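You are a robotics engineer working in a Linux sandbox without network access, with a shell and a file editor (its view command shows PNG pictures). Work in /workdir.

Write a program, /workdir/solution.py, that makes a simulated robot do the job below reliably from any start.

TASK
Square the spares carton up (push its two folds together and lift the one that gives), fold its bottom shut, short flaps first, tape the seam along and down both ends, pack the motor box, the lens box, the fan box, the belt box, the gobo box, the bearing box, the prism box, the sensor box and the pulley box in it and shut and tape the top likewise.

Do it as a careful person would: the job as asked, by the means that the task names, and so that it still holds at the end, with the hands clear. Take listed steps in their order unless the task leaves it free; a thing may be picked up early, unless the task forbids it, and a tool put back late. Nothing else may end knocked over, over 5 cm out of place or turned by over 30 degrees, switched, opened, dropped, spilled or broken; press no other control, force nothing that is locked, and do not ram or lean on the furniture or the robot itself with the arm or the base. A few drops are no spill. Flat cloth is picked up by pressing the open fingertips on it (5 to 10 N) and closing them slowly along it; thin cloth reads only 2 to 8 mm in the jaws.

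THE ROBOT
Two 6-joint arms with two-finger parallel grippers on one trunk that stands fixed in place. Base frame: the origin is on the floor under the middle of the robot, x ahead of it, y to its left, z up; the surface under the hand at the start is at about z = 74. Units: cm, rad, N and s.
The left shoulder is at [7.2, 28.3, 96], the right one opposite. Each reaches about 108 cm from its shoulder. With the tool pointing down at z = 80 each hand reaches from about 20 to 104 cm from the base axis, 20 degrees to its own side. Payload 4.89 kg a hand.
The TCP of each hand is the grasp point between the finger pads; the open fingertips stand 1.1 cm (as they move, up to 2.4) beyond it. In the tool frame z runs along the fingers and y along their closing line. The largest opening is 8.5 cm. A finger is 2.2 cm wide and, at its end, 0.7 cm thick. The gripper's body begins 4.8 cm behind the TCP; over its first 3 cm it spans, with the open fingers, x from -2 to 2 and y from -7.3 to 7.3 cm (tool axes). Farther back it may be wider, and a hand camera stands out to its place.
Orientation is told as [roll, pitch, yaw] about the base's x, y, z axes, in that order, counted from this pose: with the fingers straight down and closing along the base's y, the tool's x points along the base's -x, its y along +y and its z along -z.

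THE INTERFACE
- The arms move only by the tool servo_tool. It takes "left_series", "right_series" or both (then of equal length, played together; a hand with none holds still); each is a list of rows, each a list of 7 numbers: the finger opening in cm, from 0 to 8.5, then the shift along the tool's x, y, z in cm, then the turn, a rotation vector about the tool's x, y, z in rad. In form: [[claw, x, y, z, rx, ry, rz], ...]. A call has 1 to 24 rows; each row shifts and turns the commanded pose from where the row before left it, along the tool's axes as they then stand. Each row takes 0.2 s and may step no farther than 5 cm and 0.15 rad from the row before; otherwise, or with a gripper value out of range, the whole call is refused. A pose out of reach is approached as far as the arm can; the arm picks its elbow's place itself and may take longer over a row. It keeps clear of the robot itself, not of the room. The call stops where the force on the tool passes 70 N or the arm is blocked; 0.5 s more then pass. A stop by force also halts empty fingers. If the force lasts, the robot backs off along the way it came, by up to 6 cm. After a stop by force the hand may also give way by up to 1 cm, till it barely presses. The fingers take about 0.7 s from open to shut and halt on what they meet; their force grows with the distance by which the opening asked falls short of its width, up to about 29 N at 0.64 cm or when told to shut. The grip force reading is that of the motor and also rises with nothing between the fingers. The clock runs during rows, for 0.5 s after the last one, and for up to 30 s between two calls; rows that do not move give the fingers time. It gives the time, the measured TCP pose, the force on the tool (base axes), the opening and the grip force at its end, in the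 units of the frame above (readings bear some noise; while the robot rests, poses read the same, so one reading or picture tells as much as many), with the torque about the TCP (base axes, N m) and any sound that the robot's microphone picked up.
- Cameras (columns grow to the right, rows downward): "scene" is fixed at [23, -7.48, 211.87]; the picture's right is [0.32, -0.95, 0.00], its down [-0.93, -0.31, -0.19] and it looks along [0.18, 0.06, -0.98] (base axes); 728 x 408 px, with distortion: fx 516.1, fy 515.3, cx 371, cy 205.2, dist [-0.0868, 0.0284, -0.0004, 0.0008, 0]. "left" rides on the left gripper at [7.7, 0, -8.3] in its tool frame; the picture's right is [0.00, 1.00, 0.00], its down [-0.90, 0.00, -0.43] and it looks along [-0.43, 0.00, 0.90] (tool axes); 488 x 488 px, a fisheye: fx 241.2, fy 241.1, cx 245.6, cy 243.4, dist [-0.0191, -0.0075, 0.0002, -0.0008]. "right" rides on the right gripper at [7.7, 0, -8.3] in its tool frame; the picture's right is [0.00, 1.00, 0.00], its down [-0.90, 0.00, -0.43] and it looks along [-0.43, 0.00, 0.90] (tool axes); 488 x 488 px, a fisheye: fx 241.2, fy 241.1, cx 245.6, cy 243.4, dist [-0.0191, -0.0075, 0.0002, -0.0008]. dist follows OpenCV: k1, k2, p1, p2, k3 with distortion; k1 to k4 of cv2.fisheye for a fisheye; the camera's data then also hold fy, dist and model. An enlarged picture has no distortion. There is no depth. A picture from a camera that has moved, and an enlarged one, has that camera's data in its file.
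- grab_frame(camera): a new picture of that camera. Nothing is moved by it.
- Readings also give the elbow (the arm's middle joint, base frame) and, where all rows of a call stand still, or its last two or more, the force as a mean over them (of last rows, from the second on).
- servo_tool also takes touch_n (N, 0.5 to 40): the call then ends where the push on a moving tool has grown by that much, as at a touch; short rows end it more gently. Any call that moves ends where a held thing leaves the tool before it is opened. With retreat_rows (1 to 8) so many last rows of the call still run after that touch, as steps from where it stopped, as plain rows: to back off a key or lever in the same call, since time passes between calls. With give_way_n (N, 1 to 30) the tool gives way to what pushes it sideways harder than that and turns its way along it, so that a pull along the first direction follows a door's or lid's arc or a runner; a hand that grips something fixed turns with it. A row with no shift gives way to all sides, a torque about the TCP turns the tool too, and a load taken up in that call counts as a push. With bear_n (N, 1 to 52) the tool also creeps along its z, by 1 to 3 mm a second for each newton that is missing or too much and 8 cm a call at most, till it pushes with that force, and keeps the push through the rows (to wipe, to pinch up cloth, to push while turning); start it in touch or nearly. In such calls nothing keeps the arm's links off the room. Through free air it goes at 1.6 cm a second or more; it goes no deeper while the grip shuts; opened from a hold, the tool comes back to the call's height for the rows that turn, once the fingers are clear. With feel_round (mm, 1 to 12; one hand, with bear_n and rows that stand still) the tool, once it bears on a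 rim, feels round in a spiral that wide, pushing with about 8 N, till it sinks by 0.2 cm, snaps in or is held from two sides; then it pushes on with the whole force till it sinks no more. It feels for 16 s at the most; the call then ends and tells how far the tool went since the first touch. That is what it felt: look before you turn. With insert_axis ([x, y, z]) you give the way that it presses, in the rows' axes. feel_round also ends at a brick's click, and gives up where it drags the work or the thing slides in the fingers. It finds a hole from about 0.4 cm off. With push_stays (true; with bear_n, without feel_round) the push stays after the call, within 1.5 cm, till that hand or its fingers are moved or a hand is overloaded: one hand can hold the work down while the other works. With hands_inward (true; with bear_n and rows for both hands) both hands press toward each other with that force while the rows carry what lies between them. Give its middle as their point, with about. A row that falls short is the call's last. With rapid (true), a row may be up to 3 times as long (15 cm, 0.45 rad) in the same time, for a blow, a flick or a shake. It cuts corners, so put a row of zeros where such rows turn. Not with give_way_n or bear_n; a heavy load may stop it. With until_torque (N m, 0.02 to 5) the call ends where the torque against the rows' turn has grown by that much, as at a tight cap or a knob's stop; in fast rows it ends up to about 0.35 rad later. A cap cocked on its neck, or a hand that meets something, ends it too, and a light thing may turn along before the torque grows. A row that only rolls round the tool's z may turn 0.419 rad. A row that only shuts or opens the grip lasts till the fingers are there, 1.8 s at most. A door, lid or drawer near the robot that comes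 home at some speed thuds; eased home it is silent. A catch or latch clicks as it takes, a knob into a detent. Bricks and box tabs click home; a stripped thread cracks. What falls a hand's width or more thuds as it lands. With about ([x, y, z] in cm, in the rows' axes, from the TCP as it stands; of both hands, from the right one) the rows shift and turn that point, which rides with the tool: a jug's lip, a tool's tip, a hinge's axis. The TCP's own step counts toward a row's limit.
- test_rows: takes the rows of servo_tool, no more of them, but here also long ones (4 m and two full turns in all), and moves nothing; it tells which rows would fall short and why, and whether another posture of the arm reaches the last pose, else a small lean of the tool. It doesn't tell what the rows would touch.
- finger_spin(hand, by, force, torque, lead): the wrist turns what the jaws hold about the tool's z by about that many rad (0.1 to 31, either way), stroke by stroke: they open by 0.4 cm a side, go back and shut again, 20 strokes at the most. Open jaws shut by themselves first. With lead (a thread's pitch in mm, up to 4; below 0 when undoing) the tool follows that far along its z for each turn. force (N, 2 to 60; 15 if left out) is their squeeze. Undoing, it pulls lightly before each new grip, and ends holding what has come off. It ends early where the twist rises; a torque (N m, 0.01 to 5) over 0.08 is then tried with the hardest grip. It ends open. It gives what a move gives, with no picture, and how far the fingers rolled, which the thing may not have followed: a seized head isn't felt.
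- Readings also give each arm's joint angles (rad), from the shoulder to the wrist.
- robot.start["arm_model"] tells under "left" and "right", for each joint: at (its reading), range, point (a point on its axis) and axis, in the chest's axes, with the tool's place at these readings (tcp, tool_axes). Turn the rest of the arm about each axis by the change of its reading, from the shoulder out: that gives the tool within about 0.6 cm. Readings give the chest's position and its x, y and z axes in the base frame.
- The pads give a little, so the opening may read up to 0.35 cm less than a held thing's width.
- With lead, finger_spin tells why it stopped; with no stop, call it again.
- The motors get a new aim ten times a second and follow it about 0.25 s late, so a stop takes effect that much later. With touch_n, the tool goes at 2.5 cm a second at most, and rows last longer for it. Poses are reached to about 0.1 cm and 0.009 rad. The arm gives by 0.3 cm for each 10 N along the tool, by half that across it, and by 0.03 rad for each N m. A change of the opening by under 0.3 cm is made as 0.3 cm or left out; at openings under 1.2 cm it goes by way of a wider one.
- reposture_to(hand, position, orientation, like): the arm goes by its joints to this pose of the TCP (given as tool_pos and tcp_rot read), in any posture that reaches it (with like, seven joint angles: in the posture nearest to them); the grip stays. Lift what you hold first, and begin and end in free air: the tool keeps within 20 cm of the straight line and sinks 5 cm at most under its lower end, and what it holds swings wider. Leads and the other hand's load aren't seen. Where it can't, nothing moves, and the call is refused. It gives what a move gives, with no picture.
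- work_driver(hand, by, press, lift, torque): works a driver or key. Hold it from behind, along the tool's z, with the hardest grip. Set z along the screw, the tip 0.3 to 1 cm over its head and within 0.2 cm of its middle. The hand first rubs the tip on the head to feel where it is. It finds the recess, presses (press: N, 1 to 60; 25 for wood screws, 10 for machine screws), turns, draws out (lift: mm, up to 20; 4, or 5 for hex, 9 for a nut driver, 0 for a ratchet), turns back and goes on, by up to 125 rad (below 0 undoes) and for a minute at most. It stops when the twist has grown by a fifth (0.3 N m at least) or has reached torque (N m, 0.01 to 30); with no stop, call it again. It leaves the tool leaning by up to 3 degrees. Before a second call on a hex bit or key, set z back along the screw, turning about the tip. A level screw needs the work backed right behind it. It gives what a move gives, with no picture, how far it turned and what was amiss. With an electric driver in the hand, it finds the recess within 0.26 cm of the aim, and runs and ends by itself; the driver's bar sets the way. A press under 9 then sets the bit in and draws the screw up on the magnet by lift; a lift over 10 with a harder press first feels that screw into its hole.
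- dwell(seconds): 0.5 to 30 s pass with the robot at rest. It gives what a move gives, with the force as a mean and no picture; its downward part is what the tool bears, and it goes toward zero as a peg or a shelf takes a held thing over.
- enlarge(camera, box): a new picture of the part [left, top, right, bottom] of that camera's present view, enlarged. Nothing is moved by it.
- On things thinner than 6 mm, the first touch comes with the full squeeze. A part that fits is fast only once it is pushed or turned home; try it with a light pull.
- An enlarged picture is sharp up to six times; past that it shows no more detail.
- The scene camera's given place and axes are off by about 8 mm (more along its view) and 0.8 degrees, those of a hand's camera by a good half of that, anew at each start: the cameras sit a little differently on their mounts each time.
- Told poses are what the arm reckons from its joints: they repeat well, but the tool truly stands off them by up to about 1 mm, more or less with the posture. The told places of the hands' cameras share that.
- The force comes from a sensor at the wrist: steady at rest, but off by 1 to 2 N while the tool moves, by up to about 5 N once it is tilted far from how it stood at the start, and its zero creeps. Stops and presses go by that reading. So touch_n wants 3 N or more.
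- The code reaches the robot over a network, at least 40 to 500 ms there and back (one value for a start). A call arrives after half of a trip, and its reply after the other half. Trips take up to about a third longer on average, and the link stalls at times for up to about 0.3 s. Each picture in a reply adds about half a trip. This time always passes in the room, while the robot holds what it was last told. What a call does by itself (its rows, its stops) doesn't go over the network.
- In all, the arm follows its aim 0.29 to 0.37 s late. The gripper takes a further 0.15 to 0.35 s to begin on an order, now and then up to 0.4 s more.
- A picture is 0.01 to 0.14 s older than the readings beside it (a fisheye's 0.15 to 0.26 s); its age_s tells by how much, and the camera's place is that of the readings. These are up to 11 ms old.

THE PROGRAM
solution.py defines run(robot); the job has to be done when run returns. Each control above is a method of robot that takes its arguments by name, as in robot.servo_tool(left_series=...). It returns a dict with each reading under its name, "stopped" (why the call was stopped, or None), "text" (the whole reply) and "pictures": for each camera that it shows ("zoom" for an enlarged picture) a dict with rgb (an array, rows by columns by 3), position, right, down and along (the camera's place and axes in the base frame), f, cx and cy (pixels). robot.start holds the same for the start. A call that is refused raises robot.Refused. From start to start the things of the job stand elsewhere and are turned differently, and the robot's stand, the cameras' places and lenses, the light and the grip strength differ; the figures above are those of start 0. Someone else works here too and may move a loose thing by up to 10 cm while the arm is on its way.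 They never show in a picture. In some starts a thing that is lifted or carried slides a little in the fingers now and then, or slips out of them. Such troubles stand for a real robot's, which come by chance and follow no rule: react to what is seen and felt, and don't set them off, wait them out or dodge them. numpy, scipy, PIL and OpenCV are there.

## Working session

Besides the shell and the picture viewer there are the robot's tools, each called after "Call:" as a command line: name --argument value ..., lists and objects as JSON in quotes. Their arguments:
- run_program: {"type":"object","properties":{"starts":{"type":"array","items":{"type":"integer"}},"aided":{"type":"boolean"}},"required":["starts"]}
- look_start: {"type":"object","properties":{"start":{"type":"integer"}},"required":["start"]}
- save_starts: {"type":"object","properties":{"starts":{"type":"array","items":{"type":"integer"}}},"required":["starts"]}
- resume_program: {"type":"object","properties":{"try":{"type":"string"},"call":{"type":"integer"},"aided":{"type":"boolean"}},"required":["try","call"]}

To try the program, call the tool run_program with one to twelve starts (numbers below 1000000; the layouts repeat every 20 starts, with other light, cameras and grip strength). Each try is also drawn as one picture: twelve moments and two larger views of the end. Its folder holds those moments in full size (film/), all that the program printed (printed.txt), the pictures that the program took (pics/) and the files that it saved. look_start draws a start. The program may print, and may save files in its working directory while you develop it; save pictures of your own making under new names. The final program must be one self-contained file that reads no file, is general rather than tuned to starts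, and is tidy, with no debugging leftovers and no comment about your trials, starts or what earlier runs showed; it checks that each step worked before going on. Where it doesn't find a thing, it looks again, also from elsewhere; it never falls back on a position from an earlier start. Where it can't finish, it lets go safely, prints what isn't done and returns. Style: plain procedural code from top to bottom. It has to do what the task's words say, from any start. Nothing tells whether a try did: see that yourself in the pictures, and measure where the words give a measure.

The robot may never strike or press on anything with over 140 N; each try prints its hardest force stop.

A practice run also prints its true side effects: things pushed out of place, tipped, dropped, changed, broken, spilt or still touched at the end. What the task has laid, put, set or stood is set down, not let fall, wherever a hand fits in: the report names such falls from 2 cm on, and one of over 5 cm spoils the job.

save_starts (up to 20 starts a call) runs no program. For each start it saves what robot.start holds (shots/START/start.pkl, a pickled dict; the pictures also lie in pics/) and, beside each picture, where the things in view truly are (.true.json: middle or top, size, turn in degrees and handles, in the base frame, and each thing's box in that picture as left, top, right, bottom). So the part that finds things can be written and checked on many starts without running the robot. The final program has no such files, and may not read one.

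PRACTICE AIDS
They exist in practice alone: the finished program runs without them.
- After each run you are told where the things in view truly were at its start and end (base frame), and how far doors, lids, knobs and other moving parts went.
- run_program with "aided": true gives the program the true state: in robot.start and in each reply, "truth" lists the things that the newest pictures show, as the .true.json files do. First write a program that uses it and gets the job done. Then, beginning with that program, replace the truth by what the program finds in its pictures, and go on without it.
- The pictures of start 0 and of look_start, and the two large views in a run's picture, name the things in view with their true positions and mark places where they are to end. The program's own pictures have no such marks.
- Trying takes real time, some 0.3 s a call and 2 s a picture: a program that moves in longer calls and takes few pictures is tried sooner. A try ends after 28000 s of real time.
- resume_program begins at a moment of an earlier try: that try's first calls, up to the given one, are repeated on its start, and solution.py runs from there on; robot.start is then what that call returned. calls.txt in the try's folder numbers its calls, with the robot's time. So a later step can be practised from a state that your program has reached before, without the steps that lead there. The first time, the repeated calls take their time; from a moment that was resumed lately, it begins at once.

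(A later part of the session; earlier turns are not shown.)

View /tmp/m.png

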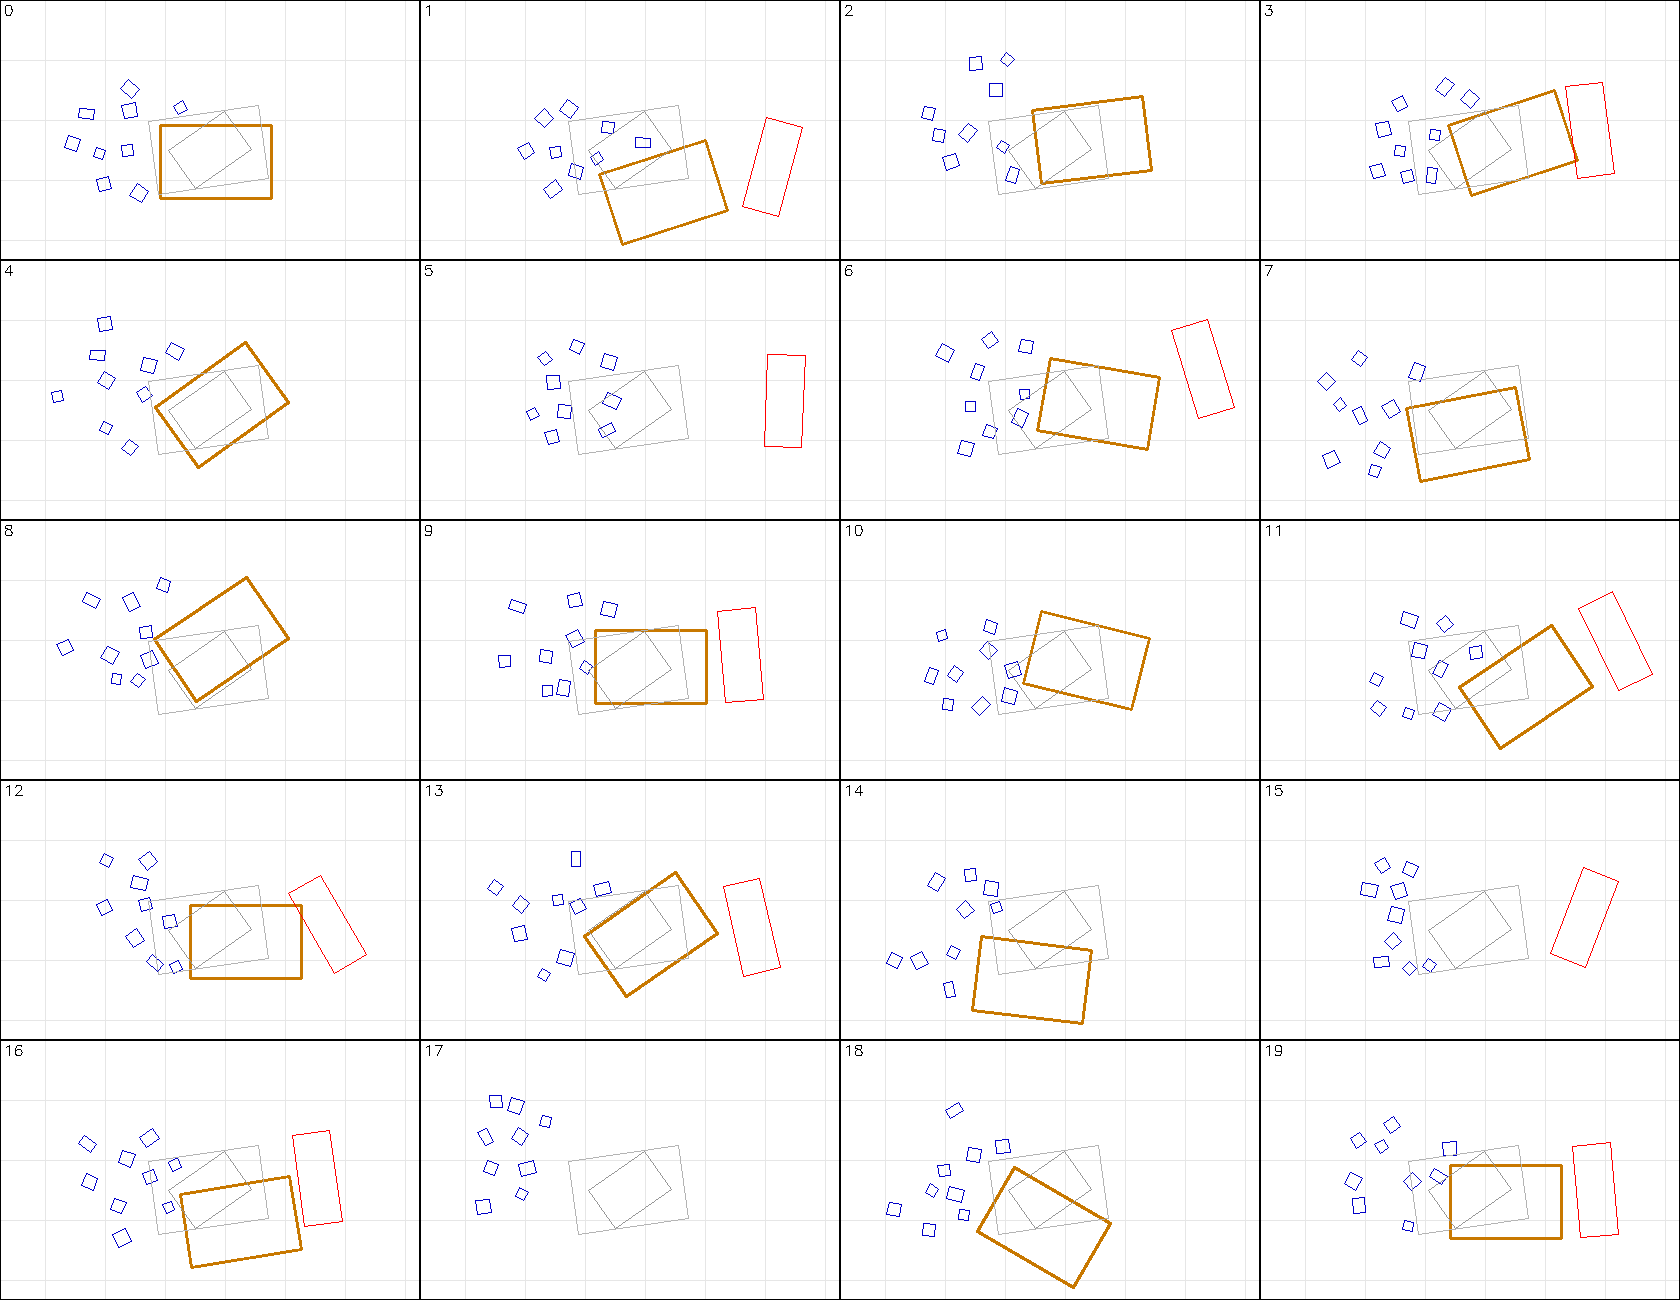

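```bash
cd /workdir/dev; for f in e3.py e4.py e5.py e6.py; do echo "#### $f"; cat $f; done; for r in 011 012 013 014; do echo "== $r"; grep -v "^   *[lr] " ../runs/${r}_*/log.txt 2>/dev/null | cut -c1-230 | tail -22; done
```

```text
#### e3.py
def run(robot):
    init(robot)
    t=S['T']['spares carton']
    square(np.array(t['centre']),t['yaw'])
    t=S['T']['spares carton']; ex=Rz(t['yaw'])@A(1,0,0); a=np.radians(180-S['T']['spares carton back wall']['now'] if 'spares carton left wall' not in S['T'] else S['T']['spares carton left wall']['now'])
    c=np.array(t['centre'])+A(0,0,0.17+7.5*np.sin(a))+ex*7.5*np.cos(a)
    move(right=(S['cmd']['right'][0]+ex*12,down(45)))
    turn_over(c,ex,74+12.35,-90)
    truth('carton')
#### e4.py
def run(robot):
    init(robot)
    see('a')
    t=S['T']['spares carton']; ex=Rz(t['yaw'])@A(1,0,0); ez=A(0,0,1); ey=np.cross(ez,ex)
    H=np.array(t['centre'])+ex*11+ez*0.17
    pl,RL=S['cmd']['left']; pr,RR=S['cmd']['right']
    R90=down(t['yaw']+180)
    def at(a):
        r=np.radians(a); TR=Rax(ey,-np.interp(a,[20,60,90,110],[0,15,20,20]))
        d=ex*np.cos(r)+ez*np.sin(r); n=ex*np.sin(r)-ez*np.cos(r)
        # tip's inner edge on the wall's outer face
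        TR=Rax(ey,np.interp(a,[70,105,160],[25,0,0]))
        return (H+d*13.8+n*0.35+TR@(ex*1.1+ez*2.4),TR@R90)
    move(right=[at(105),at(110)],step=0.5,turn=0.06); st2('110'); see('c110')
    move(left=[(pl+A(0,5,3),RL),(pl+A(0,15,12),RL)])
    cur=110
    for top in (135,145,150,160):
        move(right=[at(a) for a in range(cur+5,top+1,5)],step=0.8); st2('top'); see('t%d'%top)
        move(right=[at(a) for a in range(top-5,top-66,-5)],step=0.8); st2('rel'); see('r%d'%top)
        cur=top-65
        t=S['T']['spares carton']; H=np.array(t['centre'])+ex*11+ez*0.17
#### e5.py
def run(robot):
    init(robot)
    c=A(47.6,-3.3,91.15); ex=Rz(-89)@A(1,0,0)
    def both(angles,r=5,**kw): 
        move(left=[flap_tip(c,-ex,11,a,r) for a in angles],right=[flap_tip(c,ex,11,a,r) for a in angles],step=1.5,**kw); st2('a%d'%angles[-1])
    up=[60,75,90,105,120,135,145]
    both(up+[155]); see('s155'); note(robot.dwell(seconds=10)); st2('held'); both(up[::-1]); see('r'); note(robot.dwell(seconds=20)); see('r')
    both(up+[155,160]); see('s160'); both([165]); see('s165'); both([170]); see('s170'); both([175]); see('s175')
    both([165,155]+up[::-1]); see('r175'); note(robot.dwell(seconds=20)); see('r')
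#### e6.py
def run(robot):
    init(robot)
    move(left=(S['cmd']['left'][0]-EZ*0.6,S['cmd']['left'][1])); st2('press'); see('h')
    S['T'].setdefault('red tape gun',dict(centre=[49.9,-46.8,76.9],yaw=5,tilt=0,handles=[[40.6,-49.2,76.9]]))
    ro=take_gun()
    move(right=gunpose(ro+EZ*6,90)); st2('lifted'); see('g0')
    print(S['r']['right_joint angles'])
    move(right=[gunpose(A(55,-45,86),90,-30),gunpose(A(52,-35,86),90,-60),gunpose(A(48,-22,87),90,-86)],turn=0.1); st2('there'); see('g1'); gun_true()
    print(S['r']['right_joint angles'])
    snap('right','r1'); snap('left','l1')
== 011
back70 #25 L [46.   4.1 76.7] [1.9 2.1 1.6] R [ 46.  -25.8  89.5] [ 0.2 -0.5  0.5]  
   b70 #26 [46.0, -8.8, 74.2] -90.0 0 in [41.8, -8.8, 81.8] bw=108.8 lbf=0.0 ltf=0.0 lw=71.2 rbf=-0.0
back60 #27 L [46.   3.9 76.6] [0.3 0.6 0.2] R [ 46.  -28.1  88.4] [ 0.6 -0.7  0.2]  
   b60 #28 [46.0, -8.8, 74.2] -90.0 0 in [41.8, -8.8, 81.8] bw=118.3 lbf=0.0 ltf=0.0 lw=61.7 rbf=-0.0
arc70 #29 L [46.   4.1 76.6] [0.3 2.3 0.5] R [ 45.9 -25.8  89.4] [ 0.8 -2.3  0.8]  
arc80 #30 L [46.   4.4 76.7] [0.6 1.2 1.5] R [ 46.  -23.4  90.1] [ 0.5 -1.9  0.7]  
arc90 #31 L [46.   4.7 76.7] [0.9 1.2 1.7] R [ 46.  -20.8  90.4] [ 0.3 -2.7  1.3]  
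arc100 #32 L [46.   4.9 76.6] [0.9 2.8 2.2] R [ 46.  -18.   90.3] [ 0.6 -2.8  0.6]  
arc110 #33 L [45.9  5.  76.5] [0.6 3.2 2.8] R [ 46.  -15.4  89.7] [ 0.3 -2.3  0.8]  
arc120 #34 L [46.   5.1 76.4] [-2.   6.1  8. ] R [ 45.9 -12.8  88.7] [ 0.2 -2.8  0.9]  
   o120 #35 [46.0, -9.7, 74.5] -90.0 1 in [41.8, -9.8, 82.1] bw=54.8 lbf=0.0 ltf=0.0 lw=125.2 rw=125.2
back110 #36 L [46.   5.  76.5] [1.1 2.2 3.2] R [ 46.  -15.4  89.6] [ 0.5 -1.2  0.8]  
   e110 #37 [46.0, -9.8, 74.2] -90.0 0 in [41.7, -9.8, 81.8] bw=65.8 lbf=0.0 ltf=0.0 lw=114.2 rw=114.2
back100 #38 L [46.   4.9 76.7] [1.8 1.6 2.7] R [ 46.  -18.1  90.2] [ 0.6 -1.   0.8]  
   e100 #39 [46.0, -9.8, 74.2] -90.0 0 in [41.7, -9.8, 81.8] lbf=0.0 ltf=0.0 lw=104.2 rbf=-0.0 rtf=-0.0
back90 #40 L [46.   4.7 76.8] [1.3 0.7 2.1] R [ 45.9 -20.8  90.4] [ 0.2 -0.8  0.8]  
   e90 #41 [46.0, -9.8, 74.2] -90.0 0 in [41.7, -9.8, 81.8] bw=85.6 lbf=0.0 ltf=0.0 lw=94.4 rtf=-0.0
back80 #42 L [46.   4.4 76.8] [0.4 1.1 1.4] R [ 46.  -23.3  90.1] [-0.1 -1.   0.2]  
   e80 #43 [46.0, -9.8, 74.2] -90.0 0 in [41.7, -9.8, 81.8] bw=95.1 lbf=0.0 ltf=0.0 lw=84.9 rtf=-0.0
back70 #44 L [46.   4.1 76.8] [1.  0.6 1.4] R [ 46.  -25.8  89.4] [ 0.4 -0.1  0.7]  
   e70 #45 [46.0, -9.8, 74.2] -90.0 0 in [41.7, -9.8, 81.8] bw=104.5 lbf=0.0 ltf=0.0 lw=75.5 rbf=-0.0
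   late #47 [46.0, -9.8, 74.2] -90.0 0 in [41.7, -9.8, 81.8] bw=104.5 lbf=0.0 ltf=0.0 lw=75.5 rbf=-0.0
== 012
rel #1 L [46.   4.1 76.7] [0.8 0.7 1.5] R [ 46.  -27.8  88.8] [ 0.6 -0.3  0.9]  
   r0 #2 [46.0, -9.8, 74.2] -90.0 0 in [41.7, -9.8, 81.8] bw=112.6 lbf=0.0 ltf=0.0 lw=67.4 rbf=-0.0
rel #3 L [46.   4.1 76.7] [1.2 0.7 1.5] R [ 46.  -29.8  88. ] [0.8 0.2 0.5]  
   r1 #4 [46.0, -9.8, 74.2] -90.0 0 in [41.7, -9.8, 81.8] bw=113.3 lbf=0.0 ltf=0.0 lw=66.7 rbf=-0.0
rel #5 L [46.   4.1 76.7] [0.8 0.8 1.2] R [ 46.  -31.8  86.7] [ 0.9 -0.2  0.7]  
   r2 #6 [46.0, -9.8, 74.2] -90.0 0 in [41.7, -9.8, 81.8] bw=113.3 lbf=0.0 ltf=0.0 lw=66.7 rbf=-0.0
rel #7 L [46.   4.1 76.7] [1.  0.7 1.3] R [ 45.9 -33.8  85.3] [0.5 0.1 0.9]  
   r3 #8 [46.0, -9.8, 74.2] -90.0 0 in [41.7, -9.8, 81.8] lbf=0.0 ltf=0.0 lw=66.7 rbf=-0.0 rtf=-0.0
   free #10 [46.0, -9.8, 74.2] -90.0 0 in [41.7, -9.8, 81.8] lbf=0.0 ltf=0.0 lw=66.7 rtf=-0.0
   late #12 [46.0, -9.8, 74.2] -90.0 0 in [41.7, -9.8, 81.8] lbf=0.0 ltf=0.0 lw=66.7 rtf=-0.0
   T spares carton left wall {'centre': [46.0, -1.5, 81.3], 'now': 66.7}
   T spares carton left top flap {'centre': [54.2, -1.5, 81.3], 'now': 0.0}
   T spares carton left bottom flap {'centre': [37.7, -1.5, 81.3], 'now': 0.0}
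   T spares carton right bottom flap {'centre': [37.7, -23.9, 81.2], 'now': -0.0}
   T spares carton back wall {'centre': [46.0, -15.7, 88.3], 'now': 113.3}
   T spares carton right top flap {'centre': [54.2, -23.9, 81.2], 'now': -0.0}
spares carton left wall [46.0, -4.7, 88.2] None [-1.0, 0.0, 0.0]
spares carton left top flap [50.4, -1.5, 81.3] [[57.2, -1.5, 81.3]] [0.0, 0.4, -0.92]
spares carton left bottom flap [41.5, -1.5, 81.3] [[34.7, -2.5, 83.5]] [0.0, -0.4, 0.92]
spares carton right bottom flap [41.5, -23.9, 81.2] [[34.7, -22.9, 79.0]] [0.0, 0.4, -0.92]
spares carton back wall [46.0, -26.7, 88.1] None [-1.0, 0.0, 0.0]
spares carton right top flap [50.4, -23.9, 81.2] [[57.2, -23.9, 81.2]] [0.0, -0.4, 0.92]
== 013
   a #1 [46.0, -9.1, 74.3] -90.0 0 in [41.8, -9.0, 81.9] lbf=0.0 ltf=0.0 lw=101.8 rbf=-0.0 rtf=-0.0
   rest0 #4 [46.0, -9.1, 74.2] -90.0 0 in [41.8, -9.1, 81.8] bw=136.1 lbf=0.0 ltf=0.0 lw=43.9 rbf=-0.0
110 #7 L [46.   5.1 76.7] [1.2 1.1 2.5] R [ 46.  -17.4  89.3] [ 0.2 -0.2 -0.9]  
   c110 #8 [46.0, -9.0, 74.2] -90.0 0 in [41.8, -9.0, 81.8] bbf=0.0 btf=0.0 bw=139.5 lbf=0.0 lw=40.5
top #10 L [46.  19.8 88.6] [0.7 1.2 1.7] R [ 46.  -12.2  86.4] [ 0.2 -0.5  0.1]  
   t135 #11 [46.0, -9.0, 74.2] -90.0 0 in [41.8, -9.0, 81.8] bbf=0.0 btf=0.0 bw=142.3 lbf=0.0 lw=37.7
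rel #13 L [46.  19.8 88.6] [0.5 1.3 1.5] R [ 46.  -27.9  88.3] [ 0.2  0.6 -0.2]  
   r135 #14 [46.0, -9.0, 74.2] -90.0 0 in [41.8, -9.0, 81.8] bbf=0.0 btf=0.0 bw=142.3 rbf=-0.0
top #16 L [46.  19.8 88.6] [0.7 1.  1.7] R [ 46.  -10.4  84.7] [ 0.6 -0.6  0. ]  
   t145 #17 [46.0, -9.0, 74.2] -90.0 0 in [41.8, -9.0, 81.8] bw=150.2 fbf=0.1 lbf=0.0 ltf=0.0 lw=29.8
rel #19 L [46.  19.8 88.6] [0.5 1.3 1.5] R [ 46.  -27.9  88.2] [0.4 0.2 0.1]  
   r145 #20 [46.0, -9.0, 74.2] -90.0 0 in [41.8, -9.0, 81.8] bbf=0.0 btf=0.0 bw=150.2 ftf=0.0
top #22 L [46.  19.8 88.6] [0.7 1.1 1.6] R [46.  -9.  82.7] [ 0.5 -0.6  0.5]  
   t155 #23 [46.0, -9.0, 74.2] -90.0 0 in [41.8, -9.0, 81.8] fbf=0.1 ftf=0.0 lbf=0.0 ltf=0.0 lw=24.6
rel #25 L [46.  19.8 88.6] [0.6 1.2 1.7] R [ 46.  -27.9  88.2] [ 0.7  0.6 -0.5]  
   r155 #26 [46.0, -9.0, 74.2] -90.0 0 in [41.8, -9.0, 81.8] bbf=0.0 btf=0.0 bw=155.4 ftf=0.0
top #28 L [46.  19.8 88.6] [0.5 1.  1.7] R [45.9 -8.1 80.5] [ 0.2 -0.2  0.6]  
   t165 #29 [46.0, -9.0, 74.2] -90.0 0 in [41.8, -9.0, 81.8] fbf=0.1 ftf=0.0 lbf=0.0 ltf=0.0 lw=16.8
rel #31 L [46.  19.8 88.6] [0.4 1.2 1.7] R [ 45.9 -27.8  88.1] [ 0.2  0.4 -0.4]  
   r165 #32 [46.0, -9.0, 74.2] -90.0 0 in [41.8, -9.0, 81.8] bbf=0.0 btf=0.0 bw=159.8 fbf=0.1
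== 014
   a #1 [46.0, -9.1, 74.3] -90.0 0 in None bw=78.2 lbf=0.0 ltf=0.0 lw=101.8 rbf=-0.0 rtf=-0.0 rw=101.8
110 #2 L [46.   5.1 76.8] [ 1.1 13.3  2.2] R [ 46.  -17.1  89.9] [  0.1 -12.3   0.2]  
   c110 #3 [46.0, -9.1, 74.5] -90.0 1 in None bw=71.6 lbf=0.0 ltf=0.0 lw=108.4 rbf=-0.0 rtf=-0.0 rw=108.4
top #5 L [46.  19.8 88.6] [0.8 1.3 2.4] R [ 46.  -11.7  86.9] [ 1.  -1.7  2. ]  
   t135 #6 [46.0, -6.0, 74.2] -90.0 0 in None bw=55.6 lbf=3.2 ltf=0.0 lw=124.4 rbf=-0.0 rtf=-0.0 rw=124.4
rel #8 L [46.  19.8 88.6] [0.9 1.5 2.5] R [ 46.  -27.1  88.9] [ 0.4  0.4 -0.9]  
   r135 #9 [46.0, -5.6, 74.2] -90.0 0 in None bbf=0.0 btf=0.0 bw=113.8 lw=66.2 rbf=-0.0 rtf=-0.0 rw=66.2
top #11 L [46.  19.8 88.6] [1.1 1.5 2.7] R [46.1 -7.  86.2] [ -2.9 -20.5  30.9]  
   t145 #12 [46.2, -4.0, 74.2] -88.0 0 in [42.0, -4.1, 81.8] bw=45.0 ltf=0.0 lw=135.1 rbf=-0.0 rtf=-0.0 rw=135.1
rel #14 L [46.  19.8 88.6] [1.3 1.5 2.9] R [ 46.  -21.   89.8] [ 0.2  0.5 -0.2]  
   r145 #15 [46.2, -3.9, 74.2] -88.0 0 in None bw=95.6 lbf=1.3 ltf=0.0 lw=84.4 rbf=-0.0 rtf=-0.0 rw=84.4
top #17 L [46.  19.9 88.6] [1.5 1.8 2.4] R [46.6 -4.9 86.5] [-0.3 -1.2  2.9] stopped in row 6 (right hand): the force on the tool passed  ['stops so far: 1, the hardest at 73 N']
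   t150 #18 [46.7, -2.1, 74.2] -86.0 0 in [42.5, -2.4, 81.8] bw=45.0 lbf=1.2 ltf=0.0 lw=135.0 rbf=-0.0 rtf=-0.0 rw=135.0
rel #20 L [46.  19.8 88.6] [1.4 1.9 2.4] R [ 46.2 -18.1  90.1] [0.4 0.7 0. ]  ['stops so far: 1, the hardest at 73 N']
   r150 #21 [46.7, -2.1, 74.2] -86.0 0 in None bw=89.3 lbf=1.3 ltf=0.0 lw=90.7 rbf=-0.0 rtf=-0.0 rw=90.7
top #23 L [46.  19.8 88.6] [0.1 1.9 2.5] R [46.9 -3.4 86.5] [ 0.4 -0.9  1.9] stopped in row 6 (right hand): the force on the tool passed  ['stops so far: 2, the hardest at 87 N']
   t160 #24 [47.2, -0.5, 74.2] -85.0 0 in [43.0, -0.9, 81.8] btf=0.0 bw=45.0 ltf=0.4 lw=135.0 rbf=-0.0 rtf=-0.0 rw=135.0
rel #25 L [46.  19.9 88.7] [1.2 1.2 2.2] R [47.  -3.2 86.4] [ 0.6 -1.3  2.9] stopped in row 5 (right hand): the force on the tool passed  ['stops so far: 3, the hardest at 95 N']
   r160 #26 [47.2, -0.2, 74.2] -85.0 0 in [43.0, -0.6, 81.8] btf=0.0 bw=45.0 lbf=2.7 ltf=0.4 lw=135.0 rbf=-0.0 rtf=-0.0 rw=135.0
```

```bash
cd /workdir/dev; for r in 015 016; do echo "== $r"; grep -v "^   *[lr] " ../runs/${r}_*/log.txt 2>/dev/null | cut -c1-210 | head -48; done; ls ../runs
```

```text
== 015
over #1 L [46.   3.1 76.4] [0.4 0.2 0.3] R [ 45.9 -32.5  76.2] [ 0.   0.5 -0.4]  
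push #2 L [46.   3.4 76.5] [-0.1  1.4  0.1] R [ 46.  -30.6  76.2] [-0.4 -0.1 -0.1] stopped in row 13 (right hand): the force on the tool change 
push #3 L [46.   3.9 76.5] [ 0.1 18.1  1.5] R [ 46.  -30.   76.2] [  0.  -20.1  -0.3]  
push #4 L [46.   4.4 76.5] [ 0.2 35.3  4.7] R [ 46.1 -29.4  76.3] [ -0.4 -40.4  -0.1]  
push #5 L [46.   4.5 76.5] [ 0.  38.9  5.1] R [ 46.1 -29.3  76.3] [ -0.2 -44.1   0.5]  
overlap 3.056168280425851 -11.5
arc10 #6 L [46.   4.6 76.4] [ 0.2 38.7  5.1] R [ 46.1 -29.   78.4] [  0.2 -42.    4.6]  
   c10 #7 [46.1, -7.4, 74.2] -90.0 0 in [41.9, -7.5, 81.8] bbf=0.0 btf=0.0 bw=168.9 lbf=0.0 lw=11.1
arc40 #8 L [46.   3.8 76.4] [-0.2  6.7  1.1] R [ 46.  -27.1  85.2] [ 0.8 -5.1  0.5]  
   c40 #9 [46.0, -8.5, 74.2] -90.0 0 in [41.8, -8.5, 81.9] bw=140.5 lbf=0.0 ltf=0.0 lw=39.5 rbf=-0.0
arc70 #10 L [46.   4.3 76.7] [ 0.6  3.1 -0.4] R [ 46.1 -20.9  89.7] [ 0.3 -2.3 -0.1]  
   c70 #11 [46.0, -8.5, 74.6] -90.0 1 in [41.8, -8.7, 82.3] bbf=0.0 bw=108.8 lbf=0.0 ltf=0.0 lw=71.2
arc90 #12 L [46.   4.8 76.7] [0.5 3.  0.4] R [ 46.  -16.1  90.6] [-0.1 -2.4 -0.1]  
   c90 #13 [46.0, -8.3, 74.9] -90.0 3 in [41.8, -8.7, 82.5] bbf=0.0 bw=88.7 lbf=0.0 ltf=0.0 lw=91.3
arc110 #14 L [46.   5.1 76.5] [ 1.2  4.1 -1.8] R [ 46.  -11.3  89.7] [-0.6  2.2 11.3]  
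   c110 #15 [46.0, -8.5, 74.9] -90.0 4 in [41.8, -9.0, 82.6] bw=67.8 lbf=0.0 ltf=0.0 lw=112.2 rw=112.2
   leftoff #17 [46.0, -8.4, 74.2] -90.0 0 in [41.8, -8.4, 81.8] bbf=0.0 btf=0.0 bw=72.0 lw=108.0 rw=108.0
134 #18 L [46.  17.  84.7] [1.3 1.8 3.2] R [46.  -6.9 86. ] [0.5 2.  3.5]  
   c134 #19 [46.0, -8.3, 74.2] -90.0 0 in [41.8, -8.3, 81.8] bbf=0.0 btf=0.0 bw=47.6 lw=132.4 rw=132.4
back #21 L [46.  17.  84.7] [1.3 1.6 3.3] R [ 46.  -22.1  89.2] [ 0.5 -0.8  2.8]  
   free #23 [46.0, -8.4, 74.2] -90.0 0 in [41.8, -8.4, 81.8] bbf=0.0 btf=0.0 bw=108.0 rbf=-0.0 rtf=-0.0
clamp #27 L [45.6 10.2 80.5] [0.  9.5 4.6] R [ 45.6 -16.8  80.4] [ -0.1 -11.4   0.7]  
up #28 L [45.6 10.2 83.8] [-0.6  2.4  2.8] R [ 45.6 -16.8  83.7] [-0.1 -3.1 -2.2] stopped in row 3 (right hand): the held thing left the tool; 
   up #29 [46.6, -3.4, 77.1] -91.0 1 in [42.4, -3.2, 84.8] lbf=1.3 lw=89.8 rbf=-0.0 rtf=-0.0 rw=89.8
turn #30 L [45.8 10.1 91.2] [ 0.4 15.1  1.6] R [ 45.8 -16.8  91.1] [  0.2 -14.   -1.9]  
turn #31 L [46.3 10.1 91.2] [ 0.7 17.3  2.4] R [ 46.2 -16.8  91.2] [  0.1 -14.3  -2.1]  
turn #32 L [46.6 10.1 91. ] [ 1.7 17.5  2.2] R [ 46.6 -16.8  91. ] [ -0.5 -14.5  -2.7]  
   turned #33 [40.0, -3.4, 89.9] -89.0 90 in [47.7, -3.3, 94.1] lbf=1.3 lw=89.9 rbf=-0.0 rtf=-0.0 rw=89.8
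down #35 L [46.6 10.  87. ] [ 1.  12.1  7.2] R [ 46.6 -16.9  87. ] [  0.4 -16.1   7.2]  
   stood #37 [39.9, -3.4, 86.4] -89.0 90 in [47.6, -3.3, 90.6] lbf=1.3 ltf=0.0 lw=89.3 rbf=-0.0 rw=89.3
   T spares carton {'centre': [39.9, -3.4, 86.4], 'yaw': -89.0, 'tilt': 90}
   T spares carton inside {'top': [47.6, -3.3, 90.6], 'yaw': -89.0}
   T spares carton back top flap {'centre': [54.6, -13.0, 88.8], 'now': 0.0}
   T carton leaflet {'centre': [88.9, -15.0, 87.3], 'yaw': -90.0, 'tilt': 0}
   T spares carton front top flap {'centre': [54.6, -9.5, 74.2], 'now': 0.0}
   T spares carton left top flap {'centre': [47.4, 7.8, 78.2], 'now': 0.0}
   T spares carton back wall {'centre': [46.0, -13.0, 88.8], 'now': 108.0}
   T spares carton left wall {'centre': [47.4, 7.8, 86.4], 'now': 89.3}
   T spares carton back bottom flap {'centre': [37.3, -13.0, 88.8], 'now': 0.0}
   T spares carton left bottom flap {'centre': [47.4, 7.7, 94.6], 'now': 1.3}
   T spares carton right bottom flap {'centre': [47.7, -14.6, 94.6], 'now': -0.0}
   T spares carton right wall {'centre': [47.8, -14.6, 86.4], 'now': 89.3}
   T spares carton right top flap {'centre': [47.7, -14.6, 78.2], 'now': -0.0}
== 016
ready #1 L [47.4 11.  98.6] [1.1 0.5 0.8] R [ 47.9 -17.8  98.6] [ 0.7 -0.6  0.6]  
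   s0 #2 [39.9, -3.4, 86.4] -89.0 90 in [47.6, -3.3, 90.6] fbf=0.0 lbf=1.3 lw=89.3 rbf=-0.0 rw=89.3
a45 #3 L [47.5  5.5 97.3] [-0.6  4.7  2.4] R [ 47.8 -12.4  97.4] [ 1.8 -5.1  1.5]  
   s45 #4 [39.9, -3.4, 86.4] -89.0 90 in [47.6, -3.3, 90.6] bbf=0.0 fbf=0.0 lbf=41.4 lw=89.2 rbf=40.3
a90 #5 L [47.6  2.6 94. ] [0.9 2.  3.3] R [47.7 -9.4 94. ] [ 0.2 -2.3  2.6]  
   s90 #6 [40.0, -3.4, 86.4] -89.0 90 in [47.6, -3.3, 90.6] bbf=0.0 fbf=0.0 lbf=84.5 lw=89.2 rbf=84.1
a15 #7 L [47.5  7.8 98.4] [ 0.6 -0.1  0.3] R [ 47.8 -14.5  98.5] [ 0.3  0.2 -0.2]  
   r90 #8 [40.0, -3.4, 86.4] -89.0 90 in [47.6, -3.3, 90.6] bbf=0.0 fbf=0.0 lbf=42.3 lw=89.2 rbf=42.0
a120 #9 L [47.6  2.  91.5] [-0.6  0.5  4.7] R [47.7 -8.8 91.5] [1.2 0.1 4.1]  
   s120 #10 [40.0, -3.4, 86.4] -89.0 90 in [47.7, -3.2, 90.6] bbf=0.0 fbf=0.0 lbf=112.5 lw=89.1 rbf=112.2
a30 #11 L [47.5  6.6 98. ] [0.3 0.4 0.5] R [ 47.7 -13.3  98.1] [ 0.7  0.2 -0.4]  
   r120 #12 [40.0, -3.4, 86.4] -89.0 90 in [47.6, -3.2, 90.6] bbf=0.0 fbf=0.0 lbf=57.7 lw=89.1 rbf=57.5
a135 #13 L [47.6  2.7 90.3] [ 0.6 -2.6  2.2] R [47.7 -9.4 90.3] [1.2 2.6 2.7]  
   s135 #14 [40.0, -3.4, 86.4] -89.0 90 in [47.6, -3.2, 90.6] bw=90.9 fbf=0.0 lbf=128.1 lw=89.1 rbf=127.7
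a145 #15 L [47.6  3.3 89.6] [ 2.1 -2.8  1.6] R [ 47.7 -10.1  89.7] [0.8 3.6 1.4]  
   s145 #16 [40.0, -3.4, 86.4] -89.0 90 in [47.6, -3.2, 90.6] bw=90.9 fbf=0.0 lbf=138.2 lw=89.1 rbf=138.1
a155 #17 L [47.5  4.  89.2] [ 0.  -3.7  0.9] R [ 47.7 -10.7  89.2] [0.2 3.4 1.2]  
   s155 #18 [40.0, -3.4, 86.4] -89.0 90 in [47.6, -3.2, 90.6] bw=91.0 fbf=0.0 lbf=147.5 ltf=-0.0 lw=89.0
a45 #19 L [47.6  5.5 97.3] [-0.2  0.1 -0.1] R [ 47.7 -12.2  97.3] [ 0.7 -0.1  0.2]  
   r155 #20 [40.0, -3.3, 86.4] -89.0 90 in [47.6, -3.2, 90.6] bbf=0.0 fbf=0.0 lbf=78.9 lw=89.0 rbf=78.9
002_start1
003_start19
004_start19
005_start19
006_start19
007_start12
008_start0
009_start0
010_start0
011_start0
012_start0
013_start0
014_start0
015_start0
016_start0
017_start0
018_start0
019_start0
020_start0
021_start0
022_start0
023_start0
024_start0
025_start0
026_start0
027_start0
028_start0
029_start0
030_start0
031_start0
032_start0
033_start0
034_start0
035_start0
036_start0
037_start0
038_start0
039_start17
039_start5
040_start27
040_start29
040_start31
040_start36
```

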